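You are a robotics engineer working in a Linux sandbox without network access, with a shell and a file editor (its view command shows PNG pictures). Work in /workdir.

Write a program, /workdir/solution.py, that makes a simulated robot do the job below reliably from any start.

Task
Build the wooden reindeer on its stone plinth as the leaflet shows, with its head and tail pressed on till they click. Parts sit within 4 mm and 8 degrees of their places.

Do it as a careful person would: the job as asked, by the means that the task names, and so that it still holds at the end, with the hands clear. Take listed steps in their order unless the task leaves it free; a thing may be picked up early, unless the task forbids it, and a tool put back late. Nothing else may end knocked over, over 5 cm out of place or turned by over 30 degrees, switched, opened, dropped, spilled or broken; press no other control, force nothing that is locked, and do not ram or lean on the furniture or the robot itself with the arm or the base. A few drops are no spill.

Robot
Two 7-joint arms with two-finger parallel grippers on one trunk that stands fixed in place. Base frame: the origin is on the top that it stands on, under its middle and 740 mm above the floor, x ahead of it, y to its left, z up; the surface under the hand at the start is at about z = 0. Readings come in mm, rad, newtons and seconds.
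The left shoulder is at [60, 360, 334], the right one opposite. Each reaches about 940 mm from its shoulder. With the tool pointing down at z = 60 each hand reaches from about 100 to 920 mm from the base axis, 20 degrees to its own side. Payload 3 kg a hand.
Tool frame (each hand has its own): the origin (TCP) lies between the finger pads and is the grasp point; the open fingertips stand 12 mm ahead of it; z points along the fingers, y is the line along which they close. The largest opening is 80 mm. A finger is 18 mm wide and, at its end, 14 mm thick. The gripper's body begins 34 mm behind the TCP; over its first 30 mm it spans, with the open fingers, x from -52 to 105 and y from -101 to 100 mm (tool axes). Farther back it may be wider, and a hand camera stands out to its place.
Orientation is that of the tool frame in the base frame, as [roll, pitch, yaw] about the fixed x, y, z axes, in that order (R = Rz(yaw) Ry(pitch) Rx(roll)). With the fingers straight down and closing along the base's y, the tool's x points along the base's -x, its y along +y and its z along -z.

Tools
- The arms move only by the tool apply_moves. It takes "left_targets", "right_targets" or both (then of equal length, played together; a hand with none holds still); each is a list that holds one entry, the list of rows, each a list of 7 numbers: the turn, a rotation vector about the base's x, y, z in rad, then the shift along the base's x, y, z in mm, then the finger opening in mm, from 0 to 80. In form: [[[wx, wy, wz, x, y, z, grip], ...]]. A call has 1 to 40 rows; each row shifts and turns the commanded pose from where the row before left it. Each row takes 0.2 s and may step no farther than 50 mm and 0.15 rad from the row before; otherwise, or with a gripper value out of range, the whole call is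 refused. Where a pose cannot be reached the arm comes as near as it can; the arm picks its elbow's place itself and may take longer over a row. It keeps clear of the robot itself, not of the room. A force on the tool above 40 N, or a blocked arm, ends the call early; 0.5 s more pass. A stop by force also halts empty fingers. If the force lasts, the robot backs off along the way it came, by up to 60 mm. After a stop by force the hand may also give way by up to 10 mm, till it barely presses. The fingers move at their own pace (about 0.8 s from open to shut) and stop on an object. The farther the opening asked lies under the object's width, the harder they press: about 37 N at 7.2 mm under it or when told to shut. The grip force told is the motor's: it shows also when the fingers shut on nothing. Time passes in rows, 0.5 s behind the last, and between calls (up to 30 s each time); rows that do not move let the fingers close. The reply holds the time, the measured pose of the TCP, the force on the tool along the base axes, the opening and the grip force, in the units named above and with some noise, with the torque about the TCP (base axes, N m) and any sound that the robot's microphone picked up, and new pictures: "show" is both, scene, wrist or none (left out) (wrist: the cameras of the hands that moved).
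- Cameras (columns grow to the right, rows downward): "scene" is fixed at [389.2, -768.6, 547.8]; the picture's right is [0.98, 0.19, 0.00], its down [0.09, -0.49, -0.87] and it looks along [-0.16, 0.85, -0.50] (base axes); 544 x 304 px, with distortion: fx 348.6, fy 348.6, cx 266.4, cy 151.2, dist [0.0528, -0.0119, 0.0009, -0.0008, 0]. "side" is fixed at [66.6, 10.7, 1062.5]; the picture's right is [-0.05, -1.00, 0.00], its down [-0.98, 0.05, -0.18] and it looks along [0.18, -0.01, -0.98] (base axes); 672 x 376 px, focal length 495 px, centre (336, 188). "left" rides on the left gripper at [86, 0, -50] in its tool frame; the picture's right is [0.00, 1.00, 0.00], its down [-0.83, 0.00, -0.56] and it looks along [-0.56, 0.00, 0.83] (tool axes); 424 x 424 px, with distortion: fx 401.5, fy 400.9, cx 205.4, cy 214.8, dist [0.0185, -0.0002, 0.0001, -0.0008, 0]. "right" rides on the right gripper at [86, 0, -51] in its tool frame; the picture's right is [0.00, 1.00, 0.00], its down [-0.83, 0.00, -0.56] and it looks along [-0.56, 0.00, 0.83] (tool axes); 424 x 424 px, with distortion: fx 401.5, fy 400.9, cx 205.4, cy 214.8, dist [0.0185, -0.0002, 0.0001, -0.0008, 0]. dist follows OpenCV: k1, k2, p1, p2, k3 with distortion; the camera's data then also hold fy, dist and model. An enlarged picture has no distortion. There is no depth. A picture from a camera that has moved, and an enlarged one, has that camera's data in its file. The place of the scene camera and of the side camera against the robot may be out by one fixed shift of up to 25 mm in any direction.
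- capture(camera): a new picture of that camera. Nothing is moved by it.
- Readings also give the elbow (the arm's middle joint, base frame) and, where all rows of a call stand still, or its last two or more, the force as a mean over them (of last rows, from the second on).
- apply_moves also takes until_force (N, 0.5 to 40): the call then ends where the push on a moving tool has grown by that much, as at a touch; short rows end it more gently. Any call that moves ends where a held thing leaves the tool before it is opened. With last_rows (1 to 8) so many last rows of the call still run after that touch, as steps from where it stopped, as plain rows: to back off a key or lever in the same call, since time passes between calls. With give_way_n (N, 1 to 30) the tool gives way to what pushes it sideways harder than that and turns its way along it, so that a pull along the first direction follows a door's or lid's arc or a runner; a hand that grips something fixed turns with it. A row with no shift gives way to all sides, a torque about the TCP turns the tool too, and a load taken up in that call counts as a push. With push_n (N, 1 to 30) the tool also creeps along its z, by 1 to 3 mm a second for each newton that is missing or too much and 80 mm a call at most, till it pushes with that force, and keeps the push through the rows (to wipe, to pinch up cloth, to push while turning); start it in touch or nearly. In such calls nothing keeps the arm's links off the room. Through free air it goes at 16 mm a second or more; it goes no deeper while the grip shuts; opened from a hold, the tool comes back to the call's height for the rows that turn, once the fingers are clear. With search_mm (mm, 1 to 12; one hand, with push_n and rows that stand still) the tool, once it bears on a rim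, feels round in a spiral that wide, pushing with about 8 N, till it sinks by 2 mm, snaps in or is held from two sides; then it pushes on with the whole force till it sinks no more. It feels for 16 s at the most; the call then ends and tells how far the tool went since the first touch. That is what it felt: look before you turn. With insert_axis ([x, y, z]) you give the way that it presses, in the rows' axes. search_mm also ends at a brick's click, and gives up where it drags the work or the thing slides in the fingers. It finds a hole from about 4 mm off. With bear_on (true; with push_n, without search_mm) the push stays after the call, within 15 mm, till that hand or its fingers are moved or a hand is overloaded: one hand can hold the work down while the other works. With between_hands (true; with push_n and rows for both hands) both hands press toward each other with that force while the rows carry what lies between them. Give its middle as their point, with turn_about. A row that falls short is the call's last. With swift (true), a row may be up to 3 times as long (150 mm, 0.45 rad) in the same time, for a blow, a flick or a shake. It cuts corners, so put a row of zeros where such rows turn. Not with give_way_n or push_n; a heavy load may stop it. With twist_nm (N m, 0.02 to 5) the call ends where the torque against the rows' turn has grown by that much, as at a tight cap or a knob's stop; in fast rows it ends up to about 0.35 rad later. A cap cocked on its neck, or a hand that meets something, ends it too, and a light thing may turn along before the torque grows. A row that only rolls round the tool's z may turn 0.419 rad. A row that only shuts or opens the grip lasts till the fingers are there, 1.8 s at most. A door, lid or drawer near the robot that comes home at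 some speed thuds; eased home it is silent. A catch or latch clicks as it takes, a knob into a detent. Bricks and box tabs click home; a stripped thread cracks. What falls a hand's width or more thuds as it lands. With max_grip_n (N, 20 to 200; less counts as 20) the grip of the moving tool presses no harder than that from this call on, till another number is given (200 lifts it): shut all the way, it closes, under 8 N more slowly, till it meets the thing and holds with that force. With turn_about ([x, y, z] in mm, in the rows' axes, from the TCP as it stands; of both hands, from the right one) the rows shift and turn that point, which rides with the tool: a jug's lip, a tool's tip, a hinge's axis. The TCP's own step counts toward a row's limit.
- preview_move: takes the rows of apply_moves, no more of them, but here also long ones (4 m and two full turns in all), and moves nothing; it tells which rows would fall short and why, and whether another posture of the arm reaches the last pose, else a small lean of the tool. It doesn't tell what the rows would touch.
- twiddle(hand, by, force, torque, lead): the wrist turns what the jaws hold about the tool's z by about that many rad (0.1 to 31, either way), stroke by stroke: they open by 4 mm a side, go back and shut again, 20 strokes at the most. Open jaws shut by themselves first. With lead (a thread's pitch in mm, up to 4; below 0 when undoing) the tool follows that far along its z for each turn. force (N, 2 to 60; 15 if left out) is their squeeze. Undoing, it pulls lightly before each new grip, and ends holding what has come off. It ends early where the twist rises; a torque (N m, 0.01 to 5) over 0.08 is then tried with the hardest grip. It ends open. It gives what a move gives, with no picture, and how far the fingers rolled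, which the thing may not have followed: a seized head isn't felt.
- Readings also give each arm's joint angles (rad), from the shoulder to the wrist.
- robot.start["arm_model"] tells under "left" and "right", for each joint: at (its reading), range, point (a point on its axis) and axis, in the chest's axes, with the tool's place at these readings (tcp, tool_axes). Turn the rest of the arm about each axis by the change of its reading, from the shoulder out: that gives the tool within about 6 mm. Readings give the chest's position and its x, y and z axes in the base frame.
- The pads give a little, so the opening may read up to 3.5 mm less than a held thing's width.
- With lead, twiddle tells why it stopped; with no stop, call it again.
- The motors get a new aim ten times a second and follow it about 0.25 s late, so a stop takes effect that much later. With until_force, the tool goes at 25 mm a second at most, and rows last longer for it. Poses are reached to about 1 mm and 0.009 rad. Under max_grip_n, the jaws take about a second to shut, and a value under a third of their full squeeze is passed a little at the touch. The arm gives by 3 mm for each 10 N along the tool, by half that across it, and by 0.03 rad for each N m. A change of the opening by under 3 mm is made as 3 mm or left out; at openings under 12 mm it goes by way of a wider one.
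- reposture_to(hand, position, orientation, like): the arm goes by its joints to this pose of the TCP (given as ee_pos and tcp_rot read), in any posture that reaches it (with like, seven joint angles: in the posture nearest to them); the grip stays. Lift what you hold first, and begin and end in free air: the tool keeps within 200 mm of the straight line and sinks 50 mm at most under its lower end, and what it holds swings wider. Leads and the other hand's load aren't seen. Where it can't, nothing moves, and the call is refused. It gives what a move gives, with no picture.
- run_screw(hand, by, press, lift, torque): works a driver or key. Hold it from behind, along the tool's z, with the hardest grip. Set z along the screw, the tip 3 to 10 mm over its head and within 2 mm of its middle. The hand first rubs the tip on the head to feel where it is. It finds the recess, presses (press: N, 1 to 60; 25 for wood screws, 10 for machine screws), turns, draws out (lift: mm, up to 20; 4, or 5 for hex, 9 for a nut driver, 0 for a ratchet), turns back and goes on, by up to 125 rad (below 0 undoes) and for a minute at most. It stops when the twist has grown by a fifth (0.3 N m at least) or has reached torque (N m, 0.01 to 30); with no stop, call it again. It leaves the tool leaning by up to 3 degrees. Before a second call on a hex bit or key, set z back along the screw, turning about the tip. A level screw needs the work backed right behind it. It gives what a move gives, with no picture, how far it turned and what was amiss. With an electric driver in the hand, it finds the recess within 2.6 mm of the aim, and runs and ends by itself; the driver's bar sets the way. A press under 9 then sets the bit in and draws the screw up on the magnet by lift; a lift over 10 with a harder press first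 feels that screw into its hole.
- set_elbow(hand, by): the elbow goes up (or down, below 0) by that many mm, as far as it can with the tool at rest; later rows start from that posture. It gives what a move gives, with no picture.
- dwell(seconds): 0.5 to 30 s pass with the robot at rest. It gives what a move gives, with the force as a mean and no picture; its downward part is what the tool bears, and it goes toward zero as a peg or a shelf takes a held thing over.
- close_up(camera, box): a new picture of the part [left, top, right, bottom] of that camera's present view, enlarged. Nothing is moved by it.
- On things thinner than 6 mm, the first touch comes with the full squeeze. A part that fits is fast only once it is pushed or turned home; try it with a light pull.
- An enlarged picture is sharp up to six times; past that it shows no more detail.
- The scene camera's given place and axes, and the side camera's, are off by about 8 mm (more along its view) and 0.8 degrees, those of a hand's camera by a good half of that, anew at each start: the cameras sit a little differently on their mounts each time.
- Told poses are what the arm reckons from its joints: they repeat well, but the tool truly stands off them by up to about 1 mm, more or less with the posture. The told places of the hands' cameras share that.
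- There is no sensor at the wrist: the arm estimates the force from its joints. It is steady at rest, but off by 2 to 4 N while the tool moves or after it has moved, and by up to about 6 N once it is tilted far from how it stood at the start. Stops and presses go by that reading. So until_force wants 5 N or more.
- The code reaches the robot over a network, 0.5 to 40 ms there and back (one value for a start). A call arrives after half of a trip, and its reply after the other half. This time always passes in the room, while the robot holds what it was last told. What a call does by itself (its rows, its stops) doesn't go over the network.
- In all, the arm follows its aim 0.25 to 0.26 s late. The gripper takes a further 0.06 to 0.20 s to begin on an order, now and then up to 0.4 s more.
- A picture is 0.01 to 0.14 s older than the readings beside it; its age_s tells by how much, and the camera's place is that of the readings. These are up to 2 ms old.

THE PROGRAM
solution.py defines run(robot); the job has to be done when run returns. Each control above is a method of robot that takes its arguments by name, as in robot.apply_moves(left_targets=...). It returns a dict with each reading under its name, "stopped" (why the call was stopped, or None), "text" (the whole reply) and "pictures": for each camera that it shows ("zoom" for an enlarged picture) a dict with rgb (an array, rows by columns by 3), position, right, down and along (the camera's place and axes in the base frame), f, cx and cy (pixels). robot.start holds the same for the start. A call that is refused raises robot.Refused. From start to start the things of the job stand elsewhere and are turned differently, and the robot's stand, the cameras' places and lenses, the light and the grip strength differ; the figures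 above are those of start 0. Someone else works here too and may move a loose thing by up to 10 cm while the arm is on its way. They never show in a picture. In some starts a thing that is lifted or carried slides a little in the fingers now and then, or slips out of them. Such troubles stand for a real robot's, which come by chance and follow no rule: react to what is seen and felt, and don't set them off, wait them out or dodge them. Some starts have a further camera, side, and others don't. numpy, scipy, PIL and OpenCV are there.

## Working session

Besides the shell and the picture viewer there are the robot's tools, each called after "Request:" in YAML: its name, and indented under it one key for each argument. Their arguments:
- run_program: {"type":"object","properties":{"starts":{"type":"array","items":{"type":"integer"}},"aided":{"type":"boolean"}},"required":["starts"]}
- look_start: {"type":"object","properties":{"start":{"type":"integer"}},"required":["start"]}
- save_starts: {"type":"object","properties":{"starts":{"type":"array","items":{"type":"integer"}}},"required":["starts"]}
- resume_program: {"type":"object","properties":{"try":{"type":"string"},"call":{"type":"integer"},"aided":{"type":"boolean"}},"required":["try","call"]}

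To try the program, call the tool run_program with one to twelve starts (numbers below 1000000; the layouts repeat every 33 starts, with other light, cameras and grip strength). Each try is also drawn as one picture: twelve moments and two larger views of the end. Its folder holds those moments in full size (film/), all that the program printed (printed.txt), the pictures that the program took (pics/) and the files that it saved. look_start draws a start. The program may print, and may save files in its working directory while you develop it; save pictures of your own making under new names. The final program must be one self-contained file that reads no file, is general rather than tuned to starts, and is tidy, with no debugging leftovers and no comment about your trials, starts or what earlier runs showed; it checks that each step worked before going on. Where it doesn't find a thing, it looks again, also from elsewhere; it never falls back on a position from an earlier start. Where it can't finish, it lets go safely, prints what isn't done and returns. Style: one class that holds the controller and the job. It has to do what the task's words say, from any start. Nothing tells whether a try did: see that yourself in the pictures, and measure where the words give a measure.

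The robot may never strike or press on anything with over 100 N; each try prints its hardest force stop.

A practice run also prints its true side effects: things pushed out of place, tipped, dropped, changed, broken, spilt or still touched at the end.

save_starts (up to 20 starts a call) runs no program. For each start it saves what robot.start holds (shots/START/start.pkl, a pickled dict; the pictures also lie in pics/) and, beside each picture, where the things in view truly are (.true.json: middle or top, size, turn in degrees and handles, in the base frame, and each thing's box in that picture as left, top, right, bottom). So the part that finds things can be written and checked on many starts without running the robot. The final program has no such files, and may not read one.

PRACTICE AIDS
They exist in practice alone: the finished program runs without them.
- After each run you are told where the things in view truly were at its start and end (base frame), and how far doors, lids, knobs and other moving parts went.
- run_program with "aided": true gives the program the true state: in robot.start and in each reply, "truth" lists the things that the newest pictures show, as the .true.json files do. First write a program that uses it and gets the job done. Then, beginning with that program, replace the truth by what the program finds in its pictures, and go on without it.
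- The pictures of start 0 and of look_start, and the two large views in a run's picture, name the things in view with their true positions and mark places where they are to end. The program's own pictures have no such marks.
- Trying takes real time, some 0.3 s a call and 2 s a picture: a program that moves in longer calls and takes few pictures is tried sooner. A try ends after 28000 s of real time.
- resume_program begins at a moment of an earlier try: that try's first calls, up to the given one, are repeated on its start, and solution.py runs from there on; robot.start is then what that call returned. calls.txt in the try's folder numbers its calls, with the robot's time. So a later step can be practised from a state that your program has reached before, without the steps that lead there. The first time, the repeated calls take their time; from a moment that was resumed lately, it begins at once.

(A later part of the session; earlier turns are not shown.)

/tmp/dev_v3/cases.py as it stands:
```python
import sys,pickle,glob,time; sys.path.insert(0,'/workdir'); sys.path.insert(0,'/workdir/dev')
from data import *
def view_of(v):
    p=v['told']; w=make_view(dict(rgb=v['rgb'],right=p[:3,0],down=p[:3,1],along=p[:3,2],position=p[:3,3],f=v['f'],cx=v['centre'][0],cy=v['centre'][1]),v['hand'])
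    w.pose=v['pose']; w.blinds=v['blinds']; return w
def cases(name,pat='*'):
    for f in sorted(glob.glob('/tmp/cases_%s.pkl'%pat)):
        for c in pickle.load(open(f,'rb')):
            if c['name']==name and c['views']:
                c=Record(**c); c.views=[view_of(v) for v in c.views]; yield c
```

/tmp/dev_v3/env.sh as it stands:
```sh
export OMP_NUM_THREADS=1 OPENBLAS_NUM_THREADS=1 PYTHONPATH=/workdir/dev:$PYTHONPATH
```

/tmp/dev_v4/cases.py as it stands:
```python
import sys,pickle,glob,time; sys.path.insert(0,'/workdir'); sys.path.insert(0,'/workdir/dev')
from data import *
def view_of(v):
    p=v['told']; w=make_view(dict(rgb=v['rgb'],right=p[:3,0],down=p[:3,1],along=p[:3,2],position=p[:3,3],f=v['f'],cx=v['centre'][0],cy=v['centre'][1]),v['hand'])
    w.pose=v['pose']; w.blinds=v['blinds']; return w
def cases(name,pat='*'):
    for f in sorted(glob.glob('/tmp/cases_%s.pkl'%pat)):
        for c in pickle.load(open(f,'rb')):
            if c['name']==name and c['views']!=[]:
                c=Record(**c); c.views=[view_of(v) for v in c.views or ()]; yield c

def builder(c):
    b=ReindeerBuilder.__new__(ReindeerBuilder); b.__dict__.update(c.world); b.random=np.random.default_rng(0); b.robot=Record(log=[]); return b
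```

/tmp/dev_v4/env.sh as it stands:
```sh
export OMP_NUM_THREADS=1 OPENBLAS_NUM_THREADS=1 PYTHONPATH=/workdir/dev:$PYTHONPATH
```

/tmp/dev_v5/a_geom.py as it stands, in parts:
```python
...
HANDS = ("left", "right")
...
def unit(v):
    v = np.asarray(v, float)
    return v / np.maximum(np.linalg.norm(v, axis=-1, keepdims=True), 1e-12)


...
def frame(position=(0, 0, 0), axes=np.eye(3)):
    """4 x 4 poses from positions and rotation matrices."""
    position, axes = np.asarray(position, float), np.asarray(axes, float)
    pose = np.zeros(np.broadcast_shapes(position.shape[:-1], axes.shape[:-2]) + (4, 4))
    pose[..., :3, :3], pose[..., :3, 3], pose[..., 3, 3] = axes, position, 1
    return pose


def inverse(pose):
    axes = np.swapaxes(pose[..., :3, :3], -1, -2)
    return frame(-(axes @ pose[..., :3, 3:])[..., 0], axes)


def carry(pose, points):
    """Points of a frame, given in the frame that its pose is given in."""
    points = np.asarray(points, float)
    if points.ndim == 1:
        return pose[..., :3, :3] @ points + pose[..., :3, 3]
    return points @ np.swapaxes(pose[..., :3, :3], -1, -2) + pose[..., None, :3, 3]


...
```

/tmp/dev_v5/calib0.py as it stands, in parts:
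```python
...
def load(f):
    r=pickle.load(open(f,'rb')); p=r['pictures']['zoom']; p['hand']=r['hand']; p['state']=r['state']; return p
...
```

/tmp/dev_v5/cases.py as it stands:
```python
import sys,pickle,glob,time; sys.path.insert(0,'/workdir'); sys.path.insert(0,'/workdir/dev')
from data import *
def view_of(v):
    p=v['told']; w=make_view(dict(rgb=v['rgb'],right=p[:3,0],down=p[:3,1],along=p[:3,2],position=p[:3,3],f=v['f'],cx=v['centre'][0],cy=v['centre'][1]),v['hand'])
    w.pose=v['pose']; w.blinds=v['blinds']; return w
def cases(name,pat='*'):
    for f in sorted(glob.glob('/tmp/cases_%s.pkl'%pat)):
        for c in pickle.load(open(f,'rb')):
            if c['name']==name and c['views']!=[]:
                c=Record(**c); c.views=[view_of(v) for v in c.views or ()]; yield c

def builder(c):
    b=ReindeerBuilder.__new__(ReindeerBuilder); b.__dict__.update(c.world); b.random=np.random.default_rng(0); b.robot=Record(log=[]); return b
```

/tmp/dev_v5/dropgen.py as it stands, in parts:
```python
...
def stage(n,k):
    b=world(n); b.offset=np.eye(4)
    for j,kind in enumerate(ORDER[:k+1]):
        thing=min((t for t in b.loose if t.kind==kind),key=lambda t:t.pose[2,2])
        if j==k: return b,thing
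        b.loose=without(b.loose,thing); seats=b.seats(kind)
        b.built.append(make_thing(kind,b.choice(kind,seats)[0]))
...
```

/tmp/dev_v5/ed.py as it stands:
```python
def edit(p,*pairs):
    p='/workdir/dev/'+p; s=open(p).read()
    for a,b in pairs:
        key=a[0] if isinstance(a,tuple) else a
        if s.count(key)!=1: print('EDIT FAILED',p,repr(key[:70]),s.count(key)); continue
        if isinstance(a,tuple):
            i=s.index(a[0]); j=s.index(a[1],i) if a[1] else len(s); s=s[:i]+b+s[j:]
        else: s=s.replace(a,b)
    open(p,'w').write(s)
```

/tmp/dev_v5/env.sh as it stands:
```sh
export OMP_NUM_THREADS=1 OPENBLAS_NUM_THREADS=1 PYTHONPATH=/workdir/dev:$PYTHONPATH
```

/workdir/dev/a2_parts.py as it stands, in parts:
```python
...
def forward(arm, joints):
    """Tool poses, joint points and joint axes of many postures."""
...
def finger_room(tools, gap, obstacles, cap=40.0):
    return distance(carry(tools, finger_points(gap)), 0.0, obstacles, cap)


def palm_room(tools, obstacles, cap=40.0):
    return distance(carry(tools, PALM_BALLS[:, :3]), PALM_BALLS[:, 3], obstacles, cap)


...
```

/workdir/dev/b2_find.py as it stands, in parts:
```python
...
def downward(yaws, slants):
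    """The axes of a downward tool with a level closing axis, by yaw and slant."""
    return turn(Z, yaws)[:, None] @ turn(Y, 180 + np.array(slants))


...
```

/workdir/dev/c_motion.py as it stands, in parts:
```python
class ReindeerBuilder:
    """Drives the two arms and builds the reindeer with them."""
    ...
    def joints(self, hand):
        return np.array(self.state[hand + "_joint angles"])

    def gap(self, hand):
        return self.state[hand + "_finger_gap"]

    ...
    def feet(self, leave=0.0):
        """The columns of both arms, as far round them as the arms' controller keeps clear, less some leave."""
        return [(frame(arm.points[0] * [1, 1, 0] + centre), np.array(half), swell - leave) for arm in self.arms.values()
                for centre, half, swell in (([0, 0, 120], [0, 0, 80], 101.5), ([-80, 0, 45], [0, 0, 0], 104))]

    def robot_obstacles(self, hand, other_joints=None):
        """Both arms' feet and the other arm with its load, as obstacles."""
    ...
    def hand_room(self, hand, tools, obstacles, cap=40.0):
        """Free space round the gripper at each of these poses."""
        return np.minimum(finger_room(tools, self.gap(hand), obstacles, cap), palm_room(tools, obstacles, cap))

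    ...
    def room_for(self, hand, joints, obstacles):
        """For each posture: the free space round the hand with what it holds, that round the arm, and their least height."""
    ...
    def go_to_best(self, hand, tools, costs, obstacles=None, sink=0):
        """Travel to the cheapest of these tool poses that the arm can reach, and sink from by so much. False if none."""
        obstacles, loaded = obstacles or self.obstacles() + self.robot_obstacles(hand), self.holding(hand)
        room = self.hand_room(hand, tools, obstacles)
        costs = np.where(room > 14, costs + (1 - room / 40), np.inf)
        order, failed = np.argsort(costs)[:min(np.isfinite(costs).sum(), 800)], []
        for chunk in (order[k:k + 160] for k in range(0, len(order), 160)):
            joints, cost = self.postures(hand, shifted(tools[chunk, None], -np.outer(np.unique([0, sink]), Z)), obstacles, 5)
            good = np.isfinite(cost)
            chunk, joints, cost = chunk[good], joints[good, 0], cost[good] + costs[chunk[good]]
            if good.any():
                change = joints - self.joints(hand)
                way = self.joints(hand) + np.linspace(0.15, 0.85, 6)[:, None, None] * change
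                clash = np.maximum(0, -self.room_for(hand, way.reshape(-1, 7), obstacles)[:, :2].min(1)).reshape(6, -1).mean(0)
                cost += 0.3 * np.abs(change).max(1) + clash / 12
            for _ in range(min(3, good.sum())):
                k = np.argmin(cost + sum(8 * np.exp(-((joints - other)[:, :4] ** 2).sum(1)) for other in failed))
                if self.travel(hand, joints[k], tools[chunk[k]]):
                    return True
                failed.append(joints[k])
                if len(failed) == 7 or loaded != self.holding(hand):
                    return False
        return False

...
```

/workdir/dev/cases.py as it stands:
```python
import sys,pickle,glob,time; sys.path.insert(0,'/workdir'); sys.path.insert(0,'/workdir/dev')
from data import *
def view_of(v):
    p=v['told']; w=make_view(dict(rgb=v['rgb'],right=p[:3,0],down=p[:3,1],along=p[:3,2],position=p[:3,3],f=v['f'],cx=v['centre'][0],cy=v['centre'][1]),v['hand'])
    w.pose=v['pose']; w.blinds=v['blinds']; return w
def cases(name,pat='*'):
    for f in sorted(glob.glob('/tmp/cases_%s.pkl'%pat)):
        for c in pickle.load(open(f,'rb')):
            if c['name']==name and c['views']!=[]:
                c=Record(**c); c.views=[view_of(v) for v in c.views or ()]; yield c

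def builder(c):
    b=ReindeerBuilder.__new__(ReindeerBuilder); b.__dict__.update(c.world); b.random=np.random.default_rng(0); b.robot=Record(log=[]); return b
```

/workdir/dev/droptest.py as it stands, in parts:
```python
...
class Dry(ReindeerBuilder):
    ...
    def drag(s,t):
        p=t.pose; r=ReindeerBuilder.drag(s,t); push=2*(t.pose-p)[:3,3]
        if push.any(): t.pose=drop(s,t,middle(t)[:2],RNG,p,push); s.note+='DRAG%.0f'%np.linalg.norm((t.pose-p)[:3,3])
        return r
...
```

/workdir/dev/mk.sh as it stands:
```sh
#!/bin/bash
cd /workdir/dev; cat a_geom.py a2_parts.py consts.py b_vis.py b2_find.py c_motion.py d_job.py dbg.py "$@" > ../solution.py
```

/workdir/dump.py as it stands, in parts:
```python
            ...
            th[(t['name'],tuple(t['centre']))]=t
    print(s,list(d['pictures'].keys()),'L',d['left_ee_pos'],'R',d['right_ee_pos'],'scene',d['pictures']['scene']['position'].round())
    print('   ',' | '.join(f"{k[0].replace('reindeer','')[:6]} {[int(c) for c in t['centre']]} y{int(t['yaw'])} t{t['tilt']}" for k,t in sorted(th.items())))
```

```bash
cd /workdir; . dev/env.sh; cat > /tmp/t17.py <<'E'
from droptest import *
cs=pickle.load(open('/workdir/dev/drops1.pkl','rb'))
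n,k,pose=cs[10]; b,thing=stage(n,k); thing.pose=pose; b.loose=[t for t in b.loose if t.kind!='body']; b.__class__=Dry; b.note=''
for h in HANDS: b.state[h+'_grip_force']=0; b.load[h]=None
gb=Dry.go_to_best
def g(s,hand,tools,costs,*a,**k):
    r=gb(s,hand,tools,costs,*a,**k); room=s.hand_room(hand,tools,s.obstacles()+s.robot_obstacles(hand)); print(hand,np.isfinite(costs).sum(),(np.isfinite(costs)&(room>14)).sum(),r,tools[0,:3,3]); return r
Dry.go_to_best=g
print(b.drag(thing),b.note)
points, obstacles = carry(thing.pose, thing.model.skin), b.obstacles(thing) + b.feet()
depths = points[:, 2].max() - points[:, 2]; print(points[depths < 0.7].mean(0), len(points[depths<3]))
point=points[depths < 0.7].mean(0); slants = np.array([-40, -20, 0, 20, 40])
tips = [[(-slant / 6, y, 12.3) for y in (-11, -7, 7, 11)] for slant in slants]
tools = (frame(point, downward(range(0, 360, 30), slants))[:, :, None] @ inverse(frame(tips))).reshape(-1, 4, 4)
print(finger_room(tools,0,obstacles).reshape(12,5,4).max(2)); print(palm_room(tools,obstacles).reshape(12,5,4).max(2))
E
python3 /tmp/t17.py
```

```text
right 2 0 False [191.63 330.36  59.74]
left 2 0 False [191.63 330.36  59.74]
right 6 0 False [194.77 311.32  59.11]
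left 6 0 False [194.77 311.32  59.11]
right 9 0 False [183.53 305.06  57.56]
left 9 0 False [183.53 305.06  57.56]
right 12 0 False [188.93 308.53  57.91]
left 12 0 False [188.93 308.53  57.91]
right 3 0 False [191.63 330.36  59.74]
left 3 0 False [191.63 330.36  59.74]
right 6 0 False [194.77 311.32  59.11]
left 6 0 False [194.77 311.32  59.11]
right 9 0 False [183.53 305.06  57.56]
left 9 0 False [183.53 305.06  57.56]
right 13 0 False [188.93 308.53  57.91]
left 13 0 False [188.93 308.53  57.91]
right 2 0 False [194.77 311.32  59.11]
left 2 0 False [194.77 311.32  59.11]
right 2 0 False [183.53 305.06  57.56]
left 2 0 False [183.53 305.06  57.56]
right 5 0 False [188.93 308.53  57.91]
left 5 0 False [188.93 308.53  57.91]
False 
[194.43 319.36  16.03] 49
[[ 5.93  2.17  2.06  4.12  5.14]
 [-0.62  1.22  1.68  3.23  4.96]
 [ 2.17  1.22  1.07  2.86  5.58]
 [ 7.07  3.65  3.07  1.96  0.71]
 [ 5.58  4.31  3.32  1.22 -1.54]
 [ 4.96  3.23  1.68  1.73  4.97]
 [ 5.14  4.12  2.06  2.17  5.93]
 [ 4.96  3.23  1.68  1.22 -0.62]
 [ 5.58  2.86  1.07  1.22  2.17]
 [ 0.71  1.96  3.07  3.65  7.07]
 [-1.54  1.22  3.32  4.31  5.58]
 [ 4.97  1.73  1.68  3.23  4.96]]
[[-61.68 -62.56 -54.19 -32.11   1.73]
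 [-76.01 -54.66 -27.63  -7.41   8.26]
 [-55.81 -56.47 -51.45 -44.74 -34.92]
 [-30.21 -41.44 -50.07 -58.11 -58.2 ]
 [-13.26  -1.99 -23.98 -52.2  -75.68]
 [-13.26   4.99 -19.28 -38.17 -53.06]
 [-13.26   6.   -17.47 -35.42 -55.81]
 [-13.26  -7.41 -27.63 -54.66 -76.01]
 [-34.92 -44.74 -51.45 -56.47 -55.81]
 [-58.2  -58.11 -50.07 -41.44 -30.21]
 [-75.68 -52.2  -23.98  -4.48  12.75]
 [-68.92 -69.89 -59.41 -34.8    0.7 ]]
```

```bash
cd /workdir/dev; . ./env.sh; python3 - <<'E'
from ed import edit
edit('c_motion.py',("costs = np.where(room > 14, costs + (1 - room / 40), np.inf)","costs = np.where(room > (4 if sink else 14), costs + (1 - room / 40), np.inf)"))
E
cd ..; ./dev/mk.sh; timeout 500 python3 dev/droptest.py 1 10;  wc -l /tmp/dt1.txt /tmp/dt2.txt; grep -h BAD /tmp/dt1.txt /tmp/dt2.txt
```

```text
OK 1 10 n7 leg at [173. 306. 7.] low -0 down [ 1. -0. -0.02] l20DRAG35 pinch(l9 w44 s45) l30 ->[ 1. 0. -0.] f-0 go(l7) 63s
  30 /tmp/dt1.txt
  26 /tmp/dt2.txt
  56 total
BAD 1 10 n7 leg at [173. 306. 7.] low -0 down [ 1. -0. -0.02] lay(bo r1) STUCK 56s
```

Request:
run_program:
  starts: [202,215,222,211,207,230]

```text
start 202: the program ran to its end; ended at 789 s after 480 calls; force stops 0; side effects: none; picture: runs/020_start202/film.png
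truly, at the start (base frame, mm): stone plinth middle [363.0, -98.0, 11.0], turned -176.0 degrees; leg pair middle [261.0, 188.0, 53.0], turned -93.0 degrees; leg pair middle [147.0, 193.0, 8.0], turned -50.0 degrees; reindeer body middle [338.0, 257.0, 60.0], turned 92.0 degrees; red collar middle [290.0, -223.0, 17.0], turned 27.0 degrees; antler middle [397.0, -342.0, 44.0], turned -119.0 degrees; antler middle [368.0, -395.0, 44.0], turned -119.0 degrees; reindeer head middle [268.0, -371.0, 34.0], turned -119.0 degrees; white tail middle [317.0, -447.0, 26.0], turned -119.0 degrees; second reindeer parts board middle [343.0, -410.0, 13.0], turned -119.0 degrees; reindeer leaflet middle [620.0, 242.0, 133.0], turned -89.0 degrees
truly, at the end (base frame, mm): stone plinth middle [363.0, -98.0, 11.0], turned -176.0 degrees; leg pair middle [324.0, -101.0, 57.0], turned 3.0 degrees; leg pair middle [403.0, -96.0, 57.0], turned -176.0 degrees; reindeer body middle [364.0, -99.0, 134.0], turned 3.0 degrees; red collar middle [407.0, -96.0, 138.0], turned -170.0 degrees; antler middle [407.0, -124.0, 222.0], turned -176.0 degrees; antler middle [403.0, -68.0, 222.0], turned 4.0 degrees; reindeer head middle [424.0, -95.0, 180.0], turned 4.0 degrees; white tail middle [316.0, -101.0, 140.0], turned 28.0 degrees

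start 215: the program ran to its end; ended at 966 s after 573 calls; force stops 0; side effects: none; picture: runs/020_start215/film.png
truly, at the start (base frame, mm): stone plinth middle [365.0, -40.0, 11.0], turned -14.0 degrees; leg pair middle [250.0, 185.0, 53.0], turned -90.0 degrees; leg pair middle [128.0, 201.0, 8.0], turned -56.0 degrees; reindeer body middle [427.0, 185.0, 60.0], turned -161.0 degrees; red collar middle [158.0, -235.0, 6.0], turned -157.0 degrees; antler middle [371.0, -221.0, 44.0], turned -96.0 degrees; antler middle [365.0, -281.0, 44.0], turned -96.0 degrees; reindeer head middle [263.0, -297.0, 34.0], turned -96.0 degrees; white tail middle [322.0, -489.0, 8.0], turned -160.0 degrees; reindeer leaflet middle [615.0, 225.0, 133.0], turned -90.0 degrees; second reindeer parts board middle [348.0, -304.0, 13.0], turned -96.0 degrees
truly, at the end (base frame, mm): stone plinth middle [365.0, -40.0, 11.0], turned -14.0 degrees; leg pair middle [326.0, -31.0, 57.0], turned 166.0 degrees; leg pair middle [404.0, -50.0, 57.0], turned 166.0 degrees; reindeer body middle [365.0, -40.0, 134.0], turned 167.0 degrees; red collar middle [323.0, -31.0, 138.0], turned -102.0 degrees; antler middle [319.0, -59.0, 223.0], turned 167.0 degrees; antler middle [332.0, -5.0, 223.0], turned -13.0 degrees; reindeer head middle [307.0, -27.0, 181.0], turned 167.0 degrees; white tail middle [412.0, -51.0, 140.0], turned -36.0 degrees

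start 222: the program ran to its end; ended at 820 s after 477 calls; force stops 0; side effects: none; picture: runs/020_start222/film.png
truly, at the start (base frame, mm): stone plinth middle [388.0, 30.0, 11.0], turned -3.0 degrees; leg pair middle [233.0, 339.0, 53.0], turned -93.0 degrees; leg pair middle [100.0, 231.0, 8.0], turned -18.0 degrees; reindeer body middle [408.0, 443.0, 60.0], turned -113.0 degrees; red collar middle [152.0, -121.0, 6.0], turned -20.0 degrees; antler middle [349.0, -183.0, 44.0], turned -91.0 degrees; antler middle [348.0, -243.0, 44.0], turned -91.0 degrees; reindeer head middle [248.0, -268.0, 34.0], turned -91.0 degrees; white tail middle [368.0, -94.0, 8.0], turned -25.0 degrees; reindeer leaflet middle [615.0, 311.0, 133.0], turned -90.0 degrees; second reindeer parts board middle [333.0, -267.0, 13.0], turned -91.0 degrees
truly, at the end (base frame, mm): stone plinth middle [388.0, 30.0, 11.0], turned -3.0 degrees; leg pair middle [348.0, 32.0, 57.0], turned -3.0 degrees; reindeer body middle [389.0, 29.0, 134.0], turned 177.0 degrees; red collar middle [346.0, 31.0, 138.0], turned -8.0 degrees; antler middle [347.0, 3.0, 223.0], turned 176.0 degrees; antler middle [351.0, 58.0, 223.0], turned -4.0 degrees; reindeer head middle [330.0, 32.0, 181.0], turned 176.0 degrees; white tail middle [437.0, 27.0, 140.0], turned 134.0 degrees

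start 211: the program ran to its end; ended at 861 s after 483 calls; force stops 0; side effects: none; picture: runs/020_start211/film.png
truly, at the start (base frame, mm): stone plinth middle [361.0, 41.0, 11.0], turned 116.0 degrees; leg pair middle [229.0, 332.0, 53.0], turned -99.0 degrees; leg pair middle [240.0, 401.0, 53.0], turned -99.0 degrees; reindeer body middle [395.0, 401.0, 60.0], turned -31.0 degrees; red collar middle [178.0, -255.0, 16.0], turned -145.0 degrees; antler middle [350.0, -155.0, 44.0], turned -93.0 degrees; antler middle [346.0, -215.0, 44.0], turned -93.0 degrees; reindeer head middle [246.0, -236.0, 34.0], turned -93.0 degrees; white tail middle [323.0, -284.0, 26.0], turned -93.0 degrees; reindeer leaflet middle [606.0, 319.0, 133.0], turned -92.0 degrees; second reindeer parts board middle [330.0, -239.0, 13.0], turned -93.0 degrees; first reindeer parts board middle [326.0, 403.0, 9.0], turned -99.0 degrees
truly, at the end (base frame, mm): stone plinth middle [361.0, 41.0, 11.0], turned 116.0 degrees; leg pair middle [343.0, 77.0, 57.0], turned -63.0 degrees; leg pair middle [379.0, 5.0, 57.0], turned -63.0 degrees; reindeer body middle [362.0, 41.0, 134.0], turned -63.0 degrees; red collar middle [381.0, 2.0, 138.0], turned -154.0 degrees; antler middle [356.0, -7.0, 223.0], turned 116.0 degrees; antler middle [406.0, 17.0, 222.0], turned -64.0 degrees; reindeer head middle [389.0, -12.0, 181.0], turned -64.0 degrees; white tail middle [341.0, 83.0, 140.0], turned -143.0 degrees

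start 207: the program ran to its end; ended at 777 s after 471 calls; force stops 0; side effects: none; picture: runs/020_start207/film.png
truly, at the start (base frame, mm): stone plinth middle [493.0, 12.0, 11.0], turned 172.0 degrees; leg pair middle [230.0, 265.0, 53.0], turned -100.0 degrees; leg pair middle [242.0, 334.0, 53.0], turned -100.0 degrees; reindeer body middle [389.0, 190.0, 60.0], turned -170.0 degrees; red collar middle [166.0, -247.0, 6.0], turned -18.0 degrees; antler middle [362.0, -137.0, 44.0], turned -88.0 degrees; antler middle [364.0, -197.0, 44.0], turned -88.0 degrees; reindeer head middle [266.0, -227.0, 34.0], turned -88.0 degrees; white tail middle [334.0, -386.0, 8.0], turned -174.0 degrees; reindeer leaflet middle [615.0, 325.0, 133.0], turned -90.0 degrees; second reindeer parts board middle [351.0, -222.0, 13.0], turned -88.0 degrees
truly, at the end (base frame, mm): stone plinth middle [493.0, 12.0, 11.0], turned 172.0 degrees; leg pair middle [532.0, 7.0, 57.0], turned 172.0 degrees; leg pair middle [453.0, 17.0, 57.0], turned 172.0 degrees; reindeer body middle [493.0, 12.0, 134.0], turned 172.0 degrees; red collar middle [451.0, 17.0, 138.0], turned 20.0 degrees; antler middle [458.0, 46.0, 222.0], turned -8.0 degrees; antler middle [450.0, -9.0, 223.0], turned 172.0 degrees; reindeer head middle [434.0, 20.0, 181.0], turned 172.0 degrees; white tail middle [541.0, 5.0, 140.0], turned -80.0 degrees

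start 230: the program ran to its end; ended at 894 s after 542 calls; force stops 0; side effects: none; picture: runs/020_start230/film.png
truly, at the start (base frame, mm): stone plinth middle [321.0, 33.0, 11.0], turned 110.0 degrees; leg pair middle [263.0, 257.0, 53.0], turned -93.0 degrees; leg pair middle [156.0, 203.0, 8.0], turned 88.0 degrees; reindeer body middle [309.0, 392.0, 60.0], turned -117.0 degrees; red collar middle [155.0, -143.0, 6.0], turned -138.0 degrees; antler middle [335.0, -189.0, 44.0], turned -90.0 degrees; antler middle [336.0, -249.0, 44.0], turned -90.0 degrees; reindeer head middle [236.0, -276.0, 34.0], turned -90.0 degrees; white tail middle [317.0, -319.0, 26.0], turned -90.0 degrees; reindeer leaflet middle [618.0, 268.0, 133.0], turned -89.0 degrees; second reindeer parts board middle [321.0, -274.0, 13.0], turned -90.0 degrees; first reindeer parts board middle [352.0, 337.0, 9.0], turned -93.0 degrees
truly, at the end (base frame, mm): stone plinth middle [321.0, 33.0, 11.0], turned 110.0 degrees; leg pair middle [335.0, -5.0, 57.0], turned 110.0 degrees; reindeer body middle [321.0, 33.0, 134.0], turned -70.0 degrees; red collar middle [336.0, -8.0, 138.0], turned -39.0 degrees; antler middle [361.0, 4.0, 222.0], turned -71.0 degrees; antler middle [309.0, -15.0, 222.0], turned 109.0 degrees; reindeer head middle [341.0, -23.0, 180.0], turned -71.0 degrees; white tail middle [305.0, 79.0, 140.0], turned -38.0 degrees
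```

```bash
cd /workdir; for s in 202 215 222 211 207 230; do echo == $s $(grep -c "heard', 'snap" runs/020_start$s/trace.txt) snaps; grep -E "FALSE|STOP|REFUSED|False [a-z]+ [a-z]+ mid|THUMB|DRAG|PUT|real|search|line_up|slide_home|watch" runs/020_start$s/trace.txt | cut -c1-110 | head -14; done; wc -l /tmp/dt1.txt /tmp/dt2.txt; grep -h BAD /tmp/dt1.txt /tmp/dt2.txt
```

```text
== 202 2 snaps
72 fit_part: leg FALSE (11s)
251 line_up: FAILED (4s)
real 1121 cpu 215
== 215 2 snaps
70 fit_part: leg FALSE (12s)
     REFUSED reposture_to it found no way there; nothing moved
430 fit_part: tail FALSE (11s)
     REFUSED reposture_to it found no way there; nothing moved
     REFUSED reposture_to it found no way there; nothing moved
442 put_away: PUT AWAY 
     REFUSED reposture_to it found no way there; nothing moved
463 fit_part: tail FALSE (11s)
     REFUSED reposture_to it found no way there; nothing moved
     REFUSED reposture_to it found no way there; nothing moved
472 put_away: PUT AWAY 
     REFUSED reposture_to it found no way there; nothing moved
496 fit_part: tail FALSE (10s)
     REFUSED reposture_to it found no way there; nothing moved
== 222 2 snaps
377 fit_part: tail FALSE (11s)
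409 search: [388.5  29.5  22.2] yaw 176.7 tilt 0.1 boards ['[ 333.4 -268.    18.5] yaw 89.0 tilt 0.0', '[322.2
429 fit_part: tail FALSE (50s)
real 1147 cpu 239
== 211 2 snaps
     REFUSED reposture_to it found no way there; nothing moved
160 fit_part: body FALSE (13s)
     REFUSED reposture_to it found no way there; nothing moved
171 put_away: PUT AWAY (16s)
196 search: [361.1  40.1  21.9] yaw 116.5 tilt 0.1 boards ['[325.4 403.9  18.3] yaw 80.9 tilt 0.0', '[ 329.7 -
411 watch: FAILED (43s)
real 1275 cpu 286
== 207 2 snaps
419 fit_part: tail FALSE (24s)
real 1090 cpu 201
== 230 2 snaps
69 fit_part: leg FALSE (10s)
     STOP 132 apply_moves stopped in row 5 (right hand): the held thing left the tool; the commanded pose is n
132 fit_part: leg FALSE (5s)
     STOP 337 apply_moves stopped in row 5 (right hand): the held thing left the tool; the commanded pose is n
337 fit_part: antler FALSE (16s)
360 search: [320.4  32.7  22. ] yaw 110.2 tilt 0.1 boards ['[ 320.8 -275.9   18.2] yaw 90.3 tilt 0.0', '[351.5
394 slide_home: FAILED 
466 slide_home: FAILED 
real 1225 cpu 252
   68 /tmp/dt1.txt
   48 /tmp/dt2.txt
  116 total
BAD 1 10 n7 leg at [173. 306. 7.] low -0 down [ 1. -0. -0.02] lay(bo r1) STUCK 56s
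BAD 1 37 n7 leg at [328. 242. 7.] low -0 down [ 1. 0. -0.02] lay(bo r1) STUCK 183s
```

```bash
cd /workdir; . dev/env.sh; grep -v "^ (" runs/020_start215/trace.txt | awk '/inspect: .* tail/{f=1} f' | cut -c1-270 | head -50; cat > /tmp/t18.py <<'E'
from cases import *
for f in sorted(glob.glob('/workdir/runs/0[12][0-9]_*/log.pkl')):
    if 'REFUSED' not in open(f.replace('log.pkl','trace.txt')).read(): continue
    log=pickle.load(open(f,'rb')); b=ReindeerBuilder(Record(start=log[0][2]))
    for i,(n,k,r) in enumerate(log):
        if isinstance(r,str) and n=='reposture_to':
            h=k['hand']; a=b.joints(h); g=np.array(k['like']); q=np.linspace(a,g,40); T=forward(b.arms[h],q)[0][:,:3,3]
            d=T-T[0]; u=unit(T[-1]-T[0]); off=np.linalg.norm(d-np.clip(d@u,0,np.linalg.norm(T[-1]-T[0]))[:,None]*u,axis=1).max()
            room=b.room_for(h,q,b.robot_obstacles(h)+b.obstacles()[4:8])
            print(f.split('/')[3][4:],i,h,a,g,'off %.0f sink %.0f'%(off,min(T[0,2],T[-1,2])-T[:,2].min()),room.min(0)[:2].round(),room.argmin(0)[:2],'gap',b.gap(h))
        elif not isinstance(r,str) and 'left_ee_pos' in r: b.state=r
E
python3 /tmp/t18.py
```

```text
415 inspect: True right tail mid [ 321.6 -487.9    8.5] [ 329.1 -485.1    8.9] yaw -15.5 tilt 93.1 agree [0.79] 
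415 best_plan: right cost 6.5 w 17 hold [-7.5  0.  13.5] slant 18 75 goal [411.2 -51.  132.3] yaw 121.7 tilt 0.1 q [-1.65  0.59  0.67  2.66 -2.54  0.06 -2.04] [ 0.07  0.42  0.24  2.3   1.18  1.36 -2.69] (8s)
428 pick: True gap 15.3 force [-0.8  0.2 -0.7] shift [ 0.96 -3.41  0.4 ] agree [0.80] 
     REFUSED reposture_to it found no way there; nothing moved
430 travel: FAILED right [ 0.02  0.03  0.26  2.35  1.19  1.56 -2.41] 
430 carry_over: FAILED 
430 fit_part: tail FALSE (11s)
     REFUSED reposture_to it found no way there; nothing moved
432 travel: FAILED right [-0.26  0.11 -0.18  2.75 -0.43  0.48 -0.56] 
     REFUSED reposture_to it found no way there; nothing moved
433 travel: FAILED right [-1.87  0.3   1.16  2.79 -1.68  0.35 -1.22] 
439 lower: False [36.6  8.   5. ] F [-0.8 -0.6  1.8] gap 15.3 off [ -93.7   -1.3  -48.3 -171.5 -490.9  -88.9] 
440 lower: True [25.   6.   1.2] F [-0.9 -0.3  1.4] gap 15.3 off [ -93.8   -1.4  -48.2 -171.4 -490.9 -111.2] 
442 lay_down: laid at [ 250. -525.    9.] 
442 put_away: PUT AWAY 
448 inspect: True right tail mid [ 249.5 -523.8    8.5] [ 245.4 -530.7    8.8] yaw -58.4 tilt 92.4 agree [0.86] 
448 best_plan: right cost 6.7 w 17 hold [ 7.5  0.  13.5] slant 17 75 goal [411.2 -51.  132.3] yaw -58.3 tilt 0.1 q [ 0.27  0.55 -0.83  2.66 -2.45 -0.14 -2.21] [0.1  0.42 0.21 2.3  1.18 1.37 0.44] (8s)
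461 pick: True gap 15.3 force [-0.4  0.   0.4] shift [ 3.53 -1.    0.42] agree [0.67] 
     REFUSED reposture_to it found no way there; nothing moved
463 travel: FAILED right [0.06 0.03 0.23 2.35 1.19 1.56 0.73] 
463 carry_over: FAILED 
463 fit_part: tail FALSE (11s)
     REFUSED reposture_to it found no way there; nothing moved
465 travel: FAILED right [ 0.    0.35 -0.    2.53  0.05  0.   -0.05] 
     REFUSED reposture_to it found no way there; nothing moved
467 travel: FAILED right [-1.62  0.27  1.09  2.7  -0.86  0.64 -3.41] 
469 lower: False [36.3  8.   5. ] F [-0.3  0.5  1.7] gap 15.3 off [ -93.7   -1.3  -48.2 -171.1 -490.5  -87.4] 
470 lower: True [25.   6.   1.2] F [-0.4  0.7  1. ] gap 15.3 off [ -93.8   -1.3  -48.1 -170.6 -490.9 -111.6] 
472 lay_down: laid at [ 251. -525.    9.] 
472 put_away: PUT AWAY 
479 inspect: True right tail mid [ 249.4 -524.6    8.5] [ 245.5 -531.5    8.9] yaw -75.8 tilt 93.4 agree [0.85] 
479 best_plan: right cost 6.3 w 17 hold [ 7.5  0.  13.5] slant 18 75 goal [411.2 -51.  132.3] yaw -88.3 tilt 0.1 q [ 0.27  0.54 -0.39  2.68  2.35 -0.13 -0.35] [0.15 0.25 0.21 2.59 1.78 1.18 0.3 ] (8s)
495 pick: True gap 15.3 force [ 0.2 -0.3  1.4] shift [ 3.06 -0.93  0.24] agree [0.64] 
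     REFUSED reposture_to it found no way there; nothing moved
496 travel: FAILED right [ 0.13 -0.25  0.23  2.67  1.68  1.2   0.75] 
496 carry_over: FAILED 
496 fit_part: tail FALSE (10s)
     REFUSED reposture_to it found no way there; nothing moved
499 travel: FAILED right [-0.02  0.35  0.02  2.39  0.71  0.34 -1.72] 
     REFUSED reposture_to it found no way there; nothing moved
500 travel: FAILED right [ 1.04  0.5  -1.23  2.73  0.62  0.53  1.84] 
     REFUSED reposture_to it found no way there; nothing moved
501 travel: FAILED right [-1.02  0.6   0.75  2.13 -0.78  0.91 -3.39] 
     REFUSED reposture_to it found no way there; nothing moved
502 travel: FAILED right [-2.   -0.76  1.59  2.92  1.18  1.   -0.51] 
     REFUSED reposture_to it found no way there; nothing moved
503 travel: FAILED right [ 0.55 -0.75 -1.6   2.92 -1.14  0.97  0.61] 
     REFUSED reposture_to it found no way there; nothing moved
504 travel: FAILED right [-0.29  0.06 -0.18  2.81  0.83  0.37  0.84] 
     REFUSED reposture_to it found no way there; nothing moved
start69 66 right [ 0.98 -0.39  0.2   2.5  -0.76  1.03 -1.23] [ 1.27  0.06 -0.18  2.77 -1.81  0.93 -3.49] off 22 sink 0 [40. 40.] [0 0] gap 42.7
start101 322 right [-0.55  0.18  0.81  2.12  0.39  1.3  -2.77] [-0.94  0.53  1.13  2.19  0.54  1.29 -3.52] off 10 sink 7 [15. 40.] [39  0] gap 49.9
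start114 541 right [ 0.05 -0.47 -0.13  2.4   0.67  1.91  0.78] [ 0.31 -1.06 -0.13  2.13  0.21  1.99  0.61] off 17 sink 0 [30. 40.] [11  0] gap 13.9
start135 66 right [ 0.46 -0.23  0.22  2.41 -1.03  1.13 -1.88] [ 0.85  0.07  0.24  2.77 -1.82  0.96 -3.49] off 29 sink 0 [40. 40.] [0 0] gap 42.8
start147 64 right [ 0.49 -0.28  0.25  2.18 -0.93  1.2  -1.5 ] [ 0.8   0.11  0.31  2.71 -1.61  1.04 -3.52] off 43 sink 0 [40. 40.] [0 0] gap 42.9
start190 394 right [ 0.2   0.23  0.74  1.95 -1.5   0.8  -1.68] [-0.65 -0.41  1.21  2.49 -2.56 -0.08 -3.23] off 39 sink 0 [40. 40.] [0 0] gap 34.0
start203 553 left [-0.22 -0.39 -0.17  2.48  0.35  1.49 -1.05] [ 0.12 -1.1   0.1   2.26  0.37  1.42  0.02] off 55 sink 0 [35. 35.] [ 9 39] gap 14.0
start211 160 left [ 1.16  0.67 -1.51  2.63  0.89  1.03  1.39] [ 0.8  -0.06 -0.73  2.52  0.54  1.23  0.66] off 58 sink 25 [40. 40.] [0 0] gap 42.0
start211 163 left [ 1.43  0.78 -1.97  2.53  0.68  1.38  1.45] [ 1.16  0.08 -1.44  2.51  0.55  1.34  1.05] off 36 sink 9 [40. 40.] [0 0] gap 42.0
start215 430 right [-1.48  0.03  0.67  2.65 -2.46 -0.38 -1.77] [-1.05  0.04  0.61  2.55 -1.25  0.27 -1.98] off 7 sink 0 [40. 40.] [0 0] gap 15.3
start215 432 right [-1.46 -0.1   0.66  2.63 -2.47 -0.52 -1.72] [-1.06 -0.1   0.29  2.45 -1.53 -0.1  -1.36] off 25 sink 0 [40. 40.] [0 0] gap 15.3
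start215 433 right [-1.46 -0.1   0.66  2.63 -2.47 -0.52 -1.72] [-1.81  0.12  1.07  2.65 -1.62  0.16 -1.15] off 23 sink 0 [40. 40.] [0 0] gap 15.3
start215 463 right [ 0.67  0.46 -1.33  2.38 -2.27 -0.34 -2.14] [ 0.48  0.05 -0.77  2.45 -1.12  0.33 -1.31] off 29 sink 1 [40. 40.] [0 0] gap 15.3
start215 465 right [ 0.84  0.52 -1.53  2.35 -2.29 -0.48 -2.11] [ 0.47  0.31 -0.75  2.44 -1.31 -0.16 -1.11] off 21 sink 3 [40. 40.] [0 0] gap 15.3
start215 467 right [ 0.43 -0.07 -1.17  2.07 -1.78 -0.28 -2.19] [-0.34 -0.13 -0.17  2.26 -1.3   0.17 -2.41] off 13 sink 0 [40. 40.] [0 0] gap 15.3
start215 496 right [ 0.01  0.28 -0.2   2.72  2.36 -0.35 -0.47] [ 0.08 -0.31 -0.01  2.45  1.56  0.37 -0.27] off 99 sink 0 [40. 40.] [0 0] gap 15.3
start215 499 right [-0.15 -0.07 -0.19  2.29  2.39 -0.26 -0.55] [-0.12  0.14 -0.06  2.35  1.55  0.04 -1.13] off 19 sink 0 [40. 40.] [0 0] gap 15.3
start215 500 right [-0.15 -0.07 -0.19  2.29  2.39 -0.26 -0.55] [ 0.62  0.25 -0.96  2.46  1.43  0.3   0.64] off 24 sink 0 [40. 40.] [0 0] gap 15.3
start215 501 right [-0.15 -0.07 -0.19  2.29  2.39 -0.26 -0.55] [-0.47  0.07  0.04  2.24  1.33  0.19 -1.42] off 22 sink 0 [40. 40.] [0 0] gap 15.3
start215 502 right [-0.15 -0.07 -0.19  2.29  2.39 -0.26 -0.55] [-1.07 -0.41  0.7   2.61  1.78  0.37 -0.53] off 35 sink 0 [40. 40.] [0 0] gap 15.3
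start215 503 right [-0.15 -0.07 -0.19  2.29  2.39 -0.26 -0.55] [ 0.03 -0.32 -0.53  2.48  1.31  0.22 -0.19] off 18 sink 0 [40. 40.] [0 0] gap 15.3
start215 504 right [-0.15 -0.07 -0.19  2.29  2.39 -0.26 -0.55] [-0.21 -0.04 -0.25  2.56  1.47  0.11  0.17] off 22 sink 0 [40. 40.] [0 0] gap 15.3
start215 505 right [-0.15 -0.07 -0.19  2.29  2.39 -0.26 -0.55] [ 0.67  0.44 -0.89  2.38  1.1   0.18  0.56] off 26 sink 0 [40. 40.] [0 0] gap 15.3
start215 507 right [ 0.   -0.11 -0.4   2.19  2.66 -0.36 -0.88] [-0.01  0.12 -0.19  2.29  1.69 -0.01 -1.3 ] off 23 sink 0 [40. 40.] [0 0] gap 15.3
start215 508 right [ 0.   -0.11 -0.4   2.19  2.66 -0.36 -0.88] [-0.34 -0.12 -0.03  2.25  1.57 -0.15 -1.4 ] off 24 sink 0 [40. 40.] [0 0] gap 15.3
start215 509 right [ 0.   -0.11 -0.4   2.19  2.66 -0.36 -0.88] [ 0.59  0.1  -0.72  2.31  1.94  0.07  0.26] off 20 sink 0 [40. 40.] [0 0] gap 15.3
```

```bash
cd /workdir; pkill -f droptest; ls dev; cat dev/env.sh dev/mk.sh; wc -l dev/*.py; cat /tmp/dt1.txt /tmp/dt2.txt | tail -20
```

```text
a2_parts.py
a_geom.py
b2_find.py
b_vis.py
base.py
c_motion.py
cal0.pkl
calib0.py
cam0.py
cases.py
consts.py
d_job.py
data.py
dbg.py
dropgen.py
drops1.pkl
drops2.pkl
droptest.py
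ed.py
env.sh
kin0.py
mk.sh
mont.py
nom.py
ortho.py
plantest.py
replay.py
sab.py
shapefit.py
shapes0.py
sum.py
t1.py
export OMP_NUM_THREADS=1 OPENBLAS_NUM_THREADS=1 PYTHONPATH=/workdir/dev:$PYTHONPATH
#!/bin/bash
cd /workdir/dev; cat a_geom.py a2_parts.py consts.py b_vis.py b2_find.py c_motion.py d_job.py dbg.py "$@" > ../solution.py
   211 dev/a2_parts.py
   197 dev/a_geom.py
   440 dev/b2_find.py
   146 dev/b_vis.py
   124 dev/base.py
   312 dev/c_motion.py
    32 dev/calib0.py
    20 dev/cam0.py
    13 dev/cases.py
    74 dev/consts.py
   737 dev/d_job.py
    40 dev/data.py
   141 dev/dbg.py
    44 dev/dropgen.py
    40 dev/droptest.py
     9 dev/ed.py
    35 dev/kin0.py
    12 dev/mont.py
    15 dev/nom.py
    40 dev/ortho.py
    35 dev/plantest.py
    41 dev/replay.py
     7 dev/sab.py
    61 dev/shapefit.py
    38 dev/shapes0.py
    26 dev/sum.py
    19 dev/t1.py
  2909 total
OK 2 28 n13 leg at [281. 205. 8.] low -0 down [-1. 0. -0.02] go(r6) 3s
OK 2 29 n1 body at [369. 289. 50.] low 18 down [ 0. 0.93 -0.37] go(l5) 3s
OK 2 30 n6 collar at [258. 127. 17.] low -0 down [ 0.53 0.85 -0. ] go(r4) 40s
OK 2 31 n29 head at [ 27. -212. 16.] low -0 down [ 0. 0. -1.] go(l7) 69s
OK 2 32 n9 head at [ 186. -174. 23.] low -0 down [-0.24 -0. -0.97] go(l1) 1s
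OK 2 33 n29 antler at [ 321. -115. 18.] low -0 down [-0.44 0.88 -0.16] pinch(l10 w73 s30) l30 ->[-1. 0. 0.] f-0 go(l10) 74s
OK 2 34 n3 antler at [ 271. -382. 21.] low 18 down [1. 0.01 0.01] lay(an r13) go(r6) 14s
OK 2 35 n8 tail at [315. 70. 13.] low -0 down [ 0.81 0.24 -0.53] lay(ta l9) go(l3) 69s
OK 2 36 n24 leg at [ 96. 206. 22.] low -0 down [ 0.04 -1. -0. ] pinch(r3 w33 s30) r45 ->[ 1. -0. -0.] f-0 go(r7) 84s
OK 2 37 n24 leg at [209. 139. 8.] low -0 down [-1. 0. -0.02] lay(le r7) go(l4) 25s
OK 2 38 n3 body at [369. 196. 54.] low 18 down [ 0. 0.87 -0.49] go(l5) 2s
OK 2 39 n4 collar at [ 450. -137. 28.] low 22 down [-0. 0. -1.] go(r3) 31s
OK 2 40 n15 head at [ 298. -163. 16.] low -0 down [ 0.02 -0. 1. ] lay(he l10) lay(he r8) lay(he r7) go(r4) 127s
OK 2 41 n32 head at [ 217. -184. 34.] low 18 down [0.01 0. 1. ] lay(he l7) lay(he r6) go(r3) 124s
OK 2 42 n23 antler at [ 228. -155. 3.] low -0 down [-1. 0.01 0.01] pinch(l6 w10 s15) l15 ->[-1. 0. 0.] f-0 go(l8) 48s
OK 2 43 n3 antler at [ 302. -297. 21.] low 18 down [-1. 0.01 0.01] go(r9) 11s
OK 2 44 n27 tail at [221. 26. 8.] low -0 down [-0.42 0.9 0.05] lay(ta r6) go(r3) 91s
OK 2 45 n0 leg at [344. 82. 30.] low 22 down [-1. -0. -0.02] go(l6) 4s
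OK 2 46 n32 leg at [ 336. -100. 27.] low 15 down [-0.99 -0.07 0.09] lay(le r7) go(r5) 27s
OK 2 47 n30 body at [439. 184. 51.] low 0 down [-0.18 -0.04 -0.98] go(l4) 1s
```

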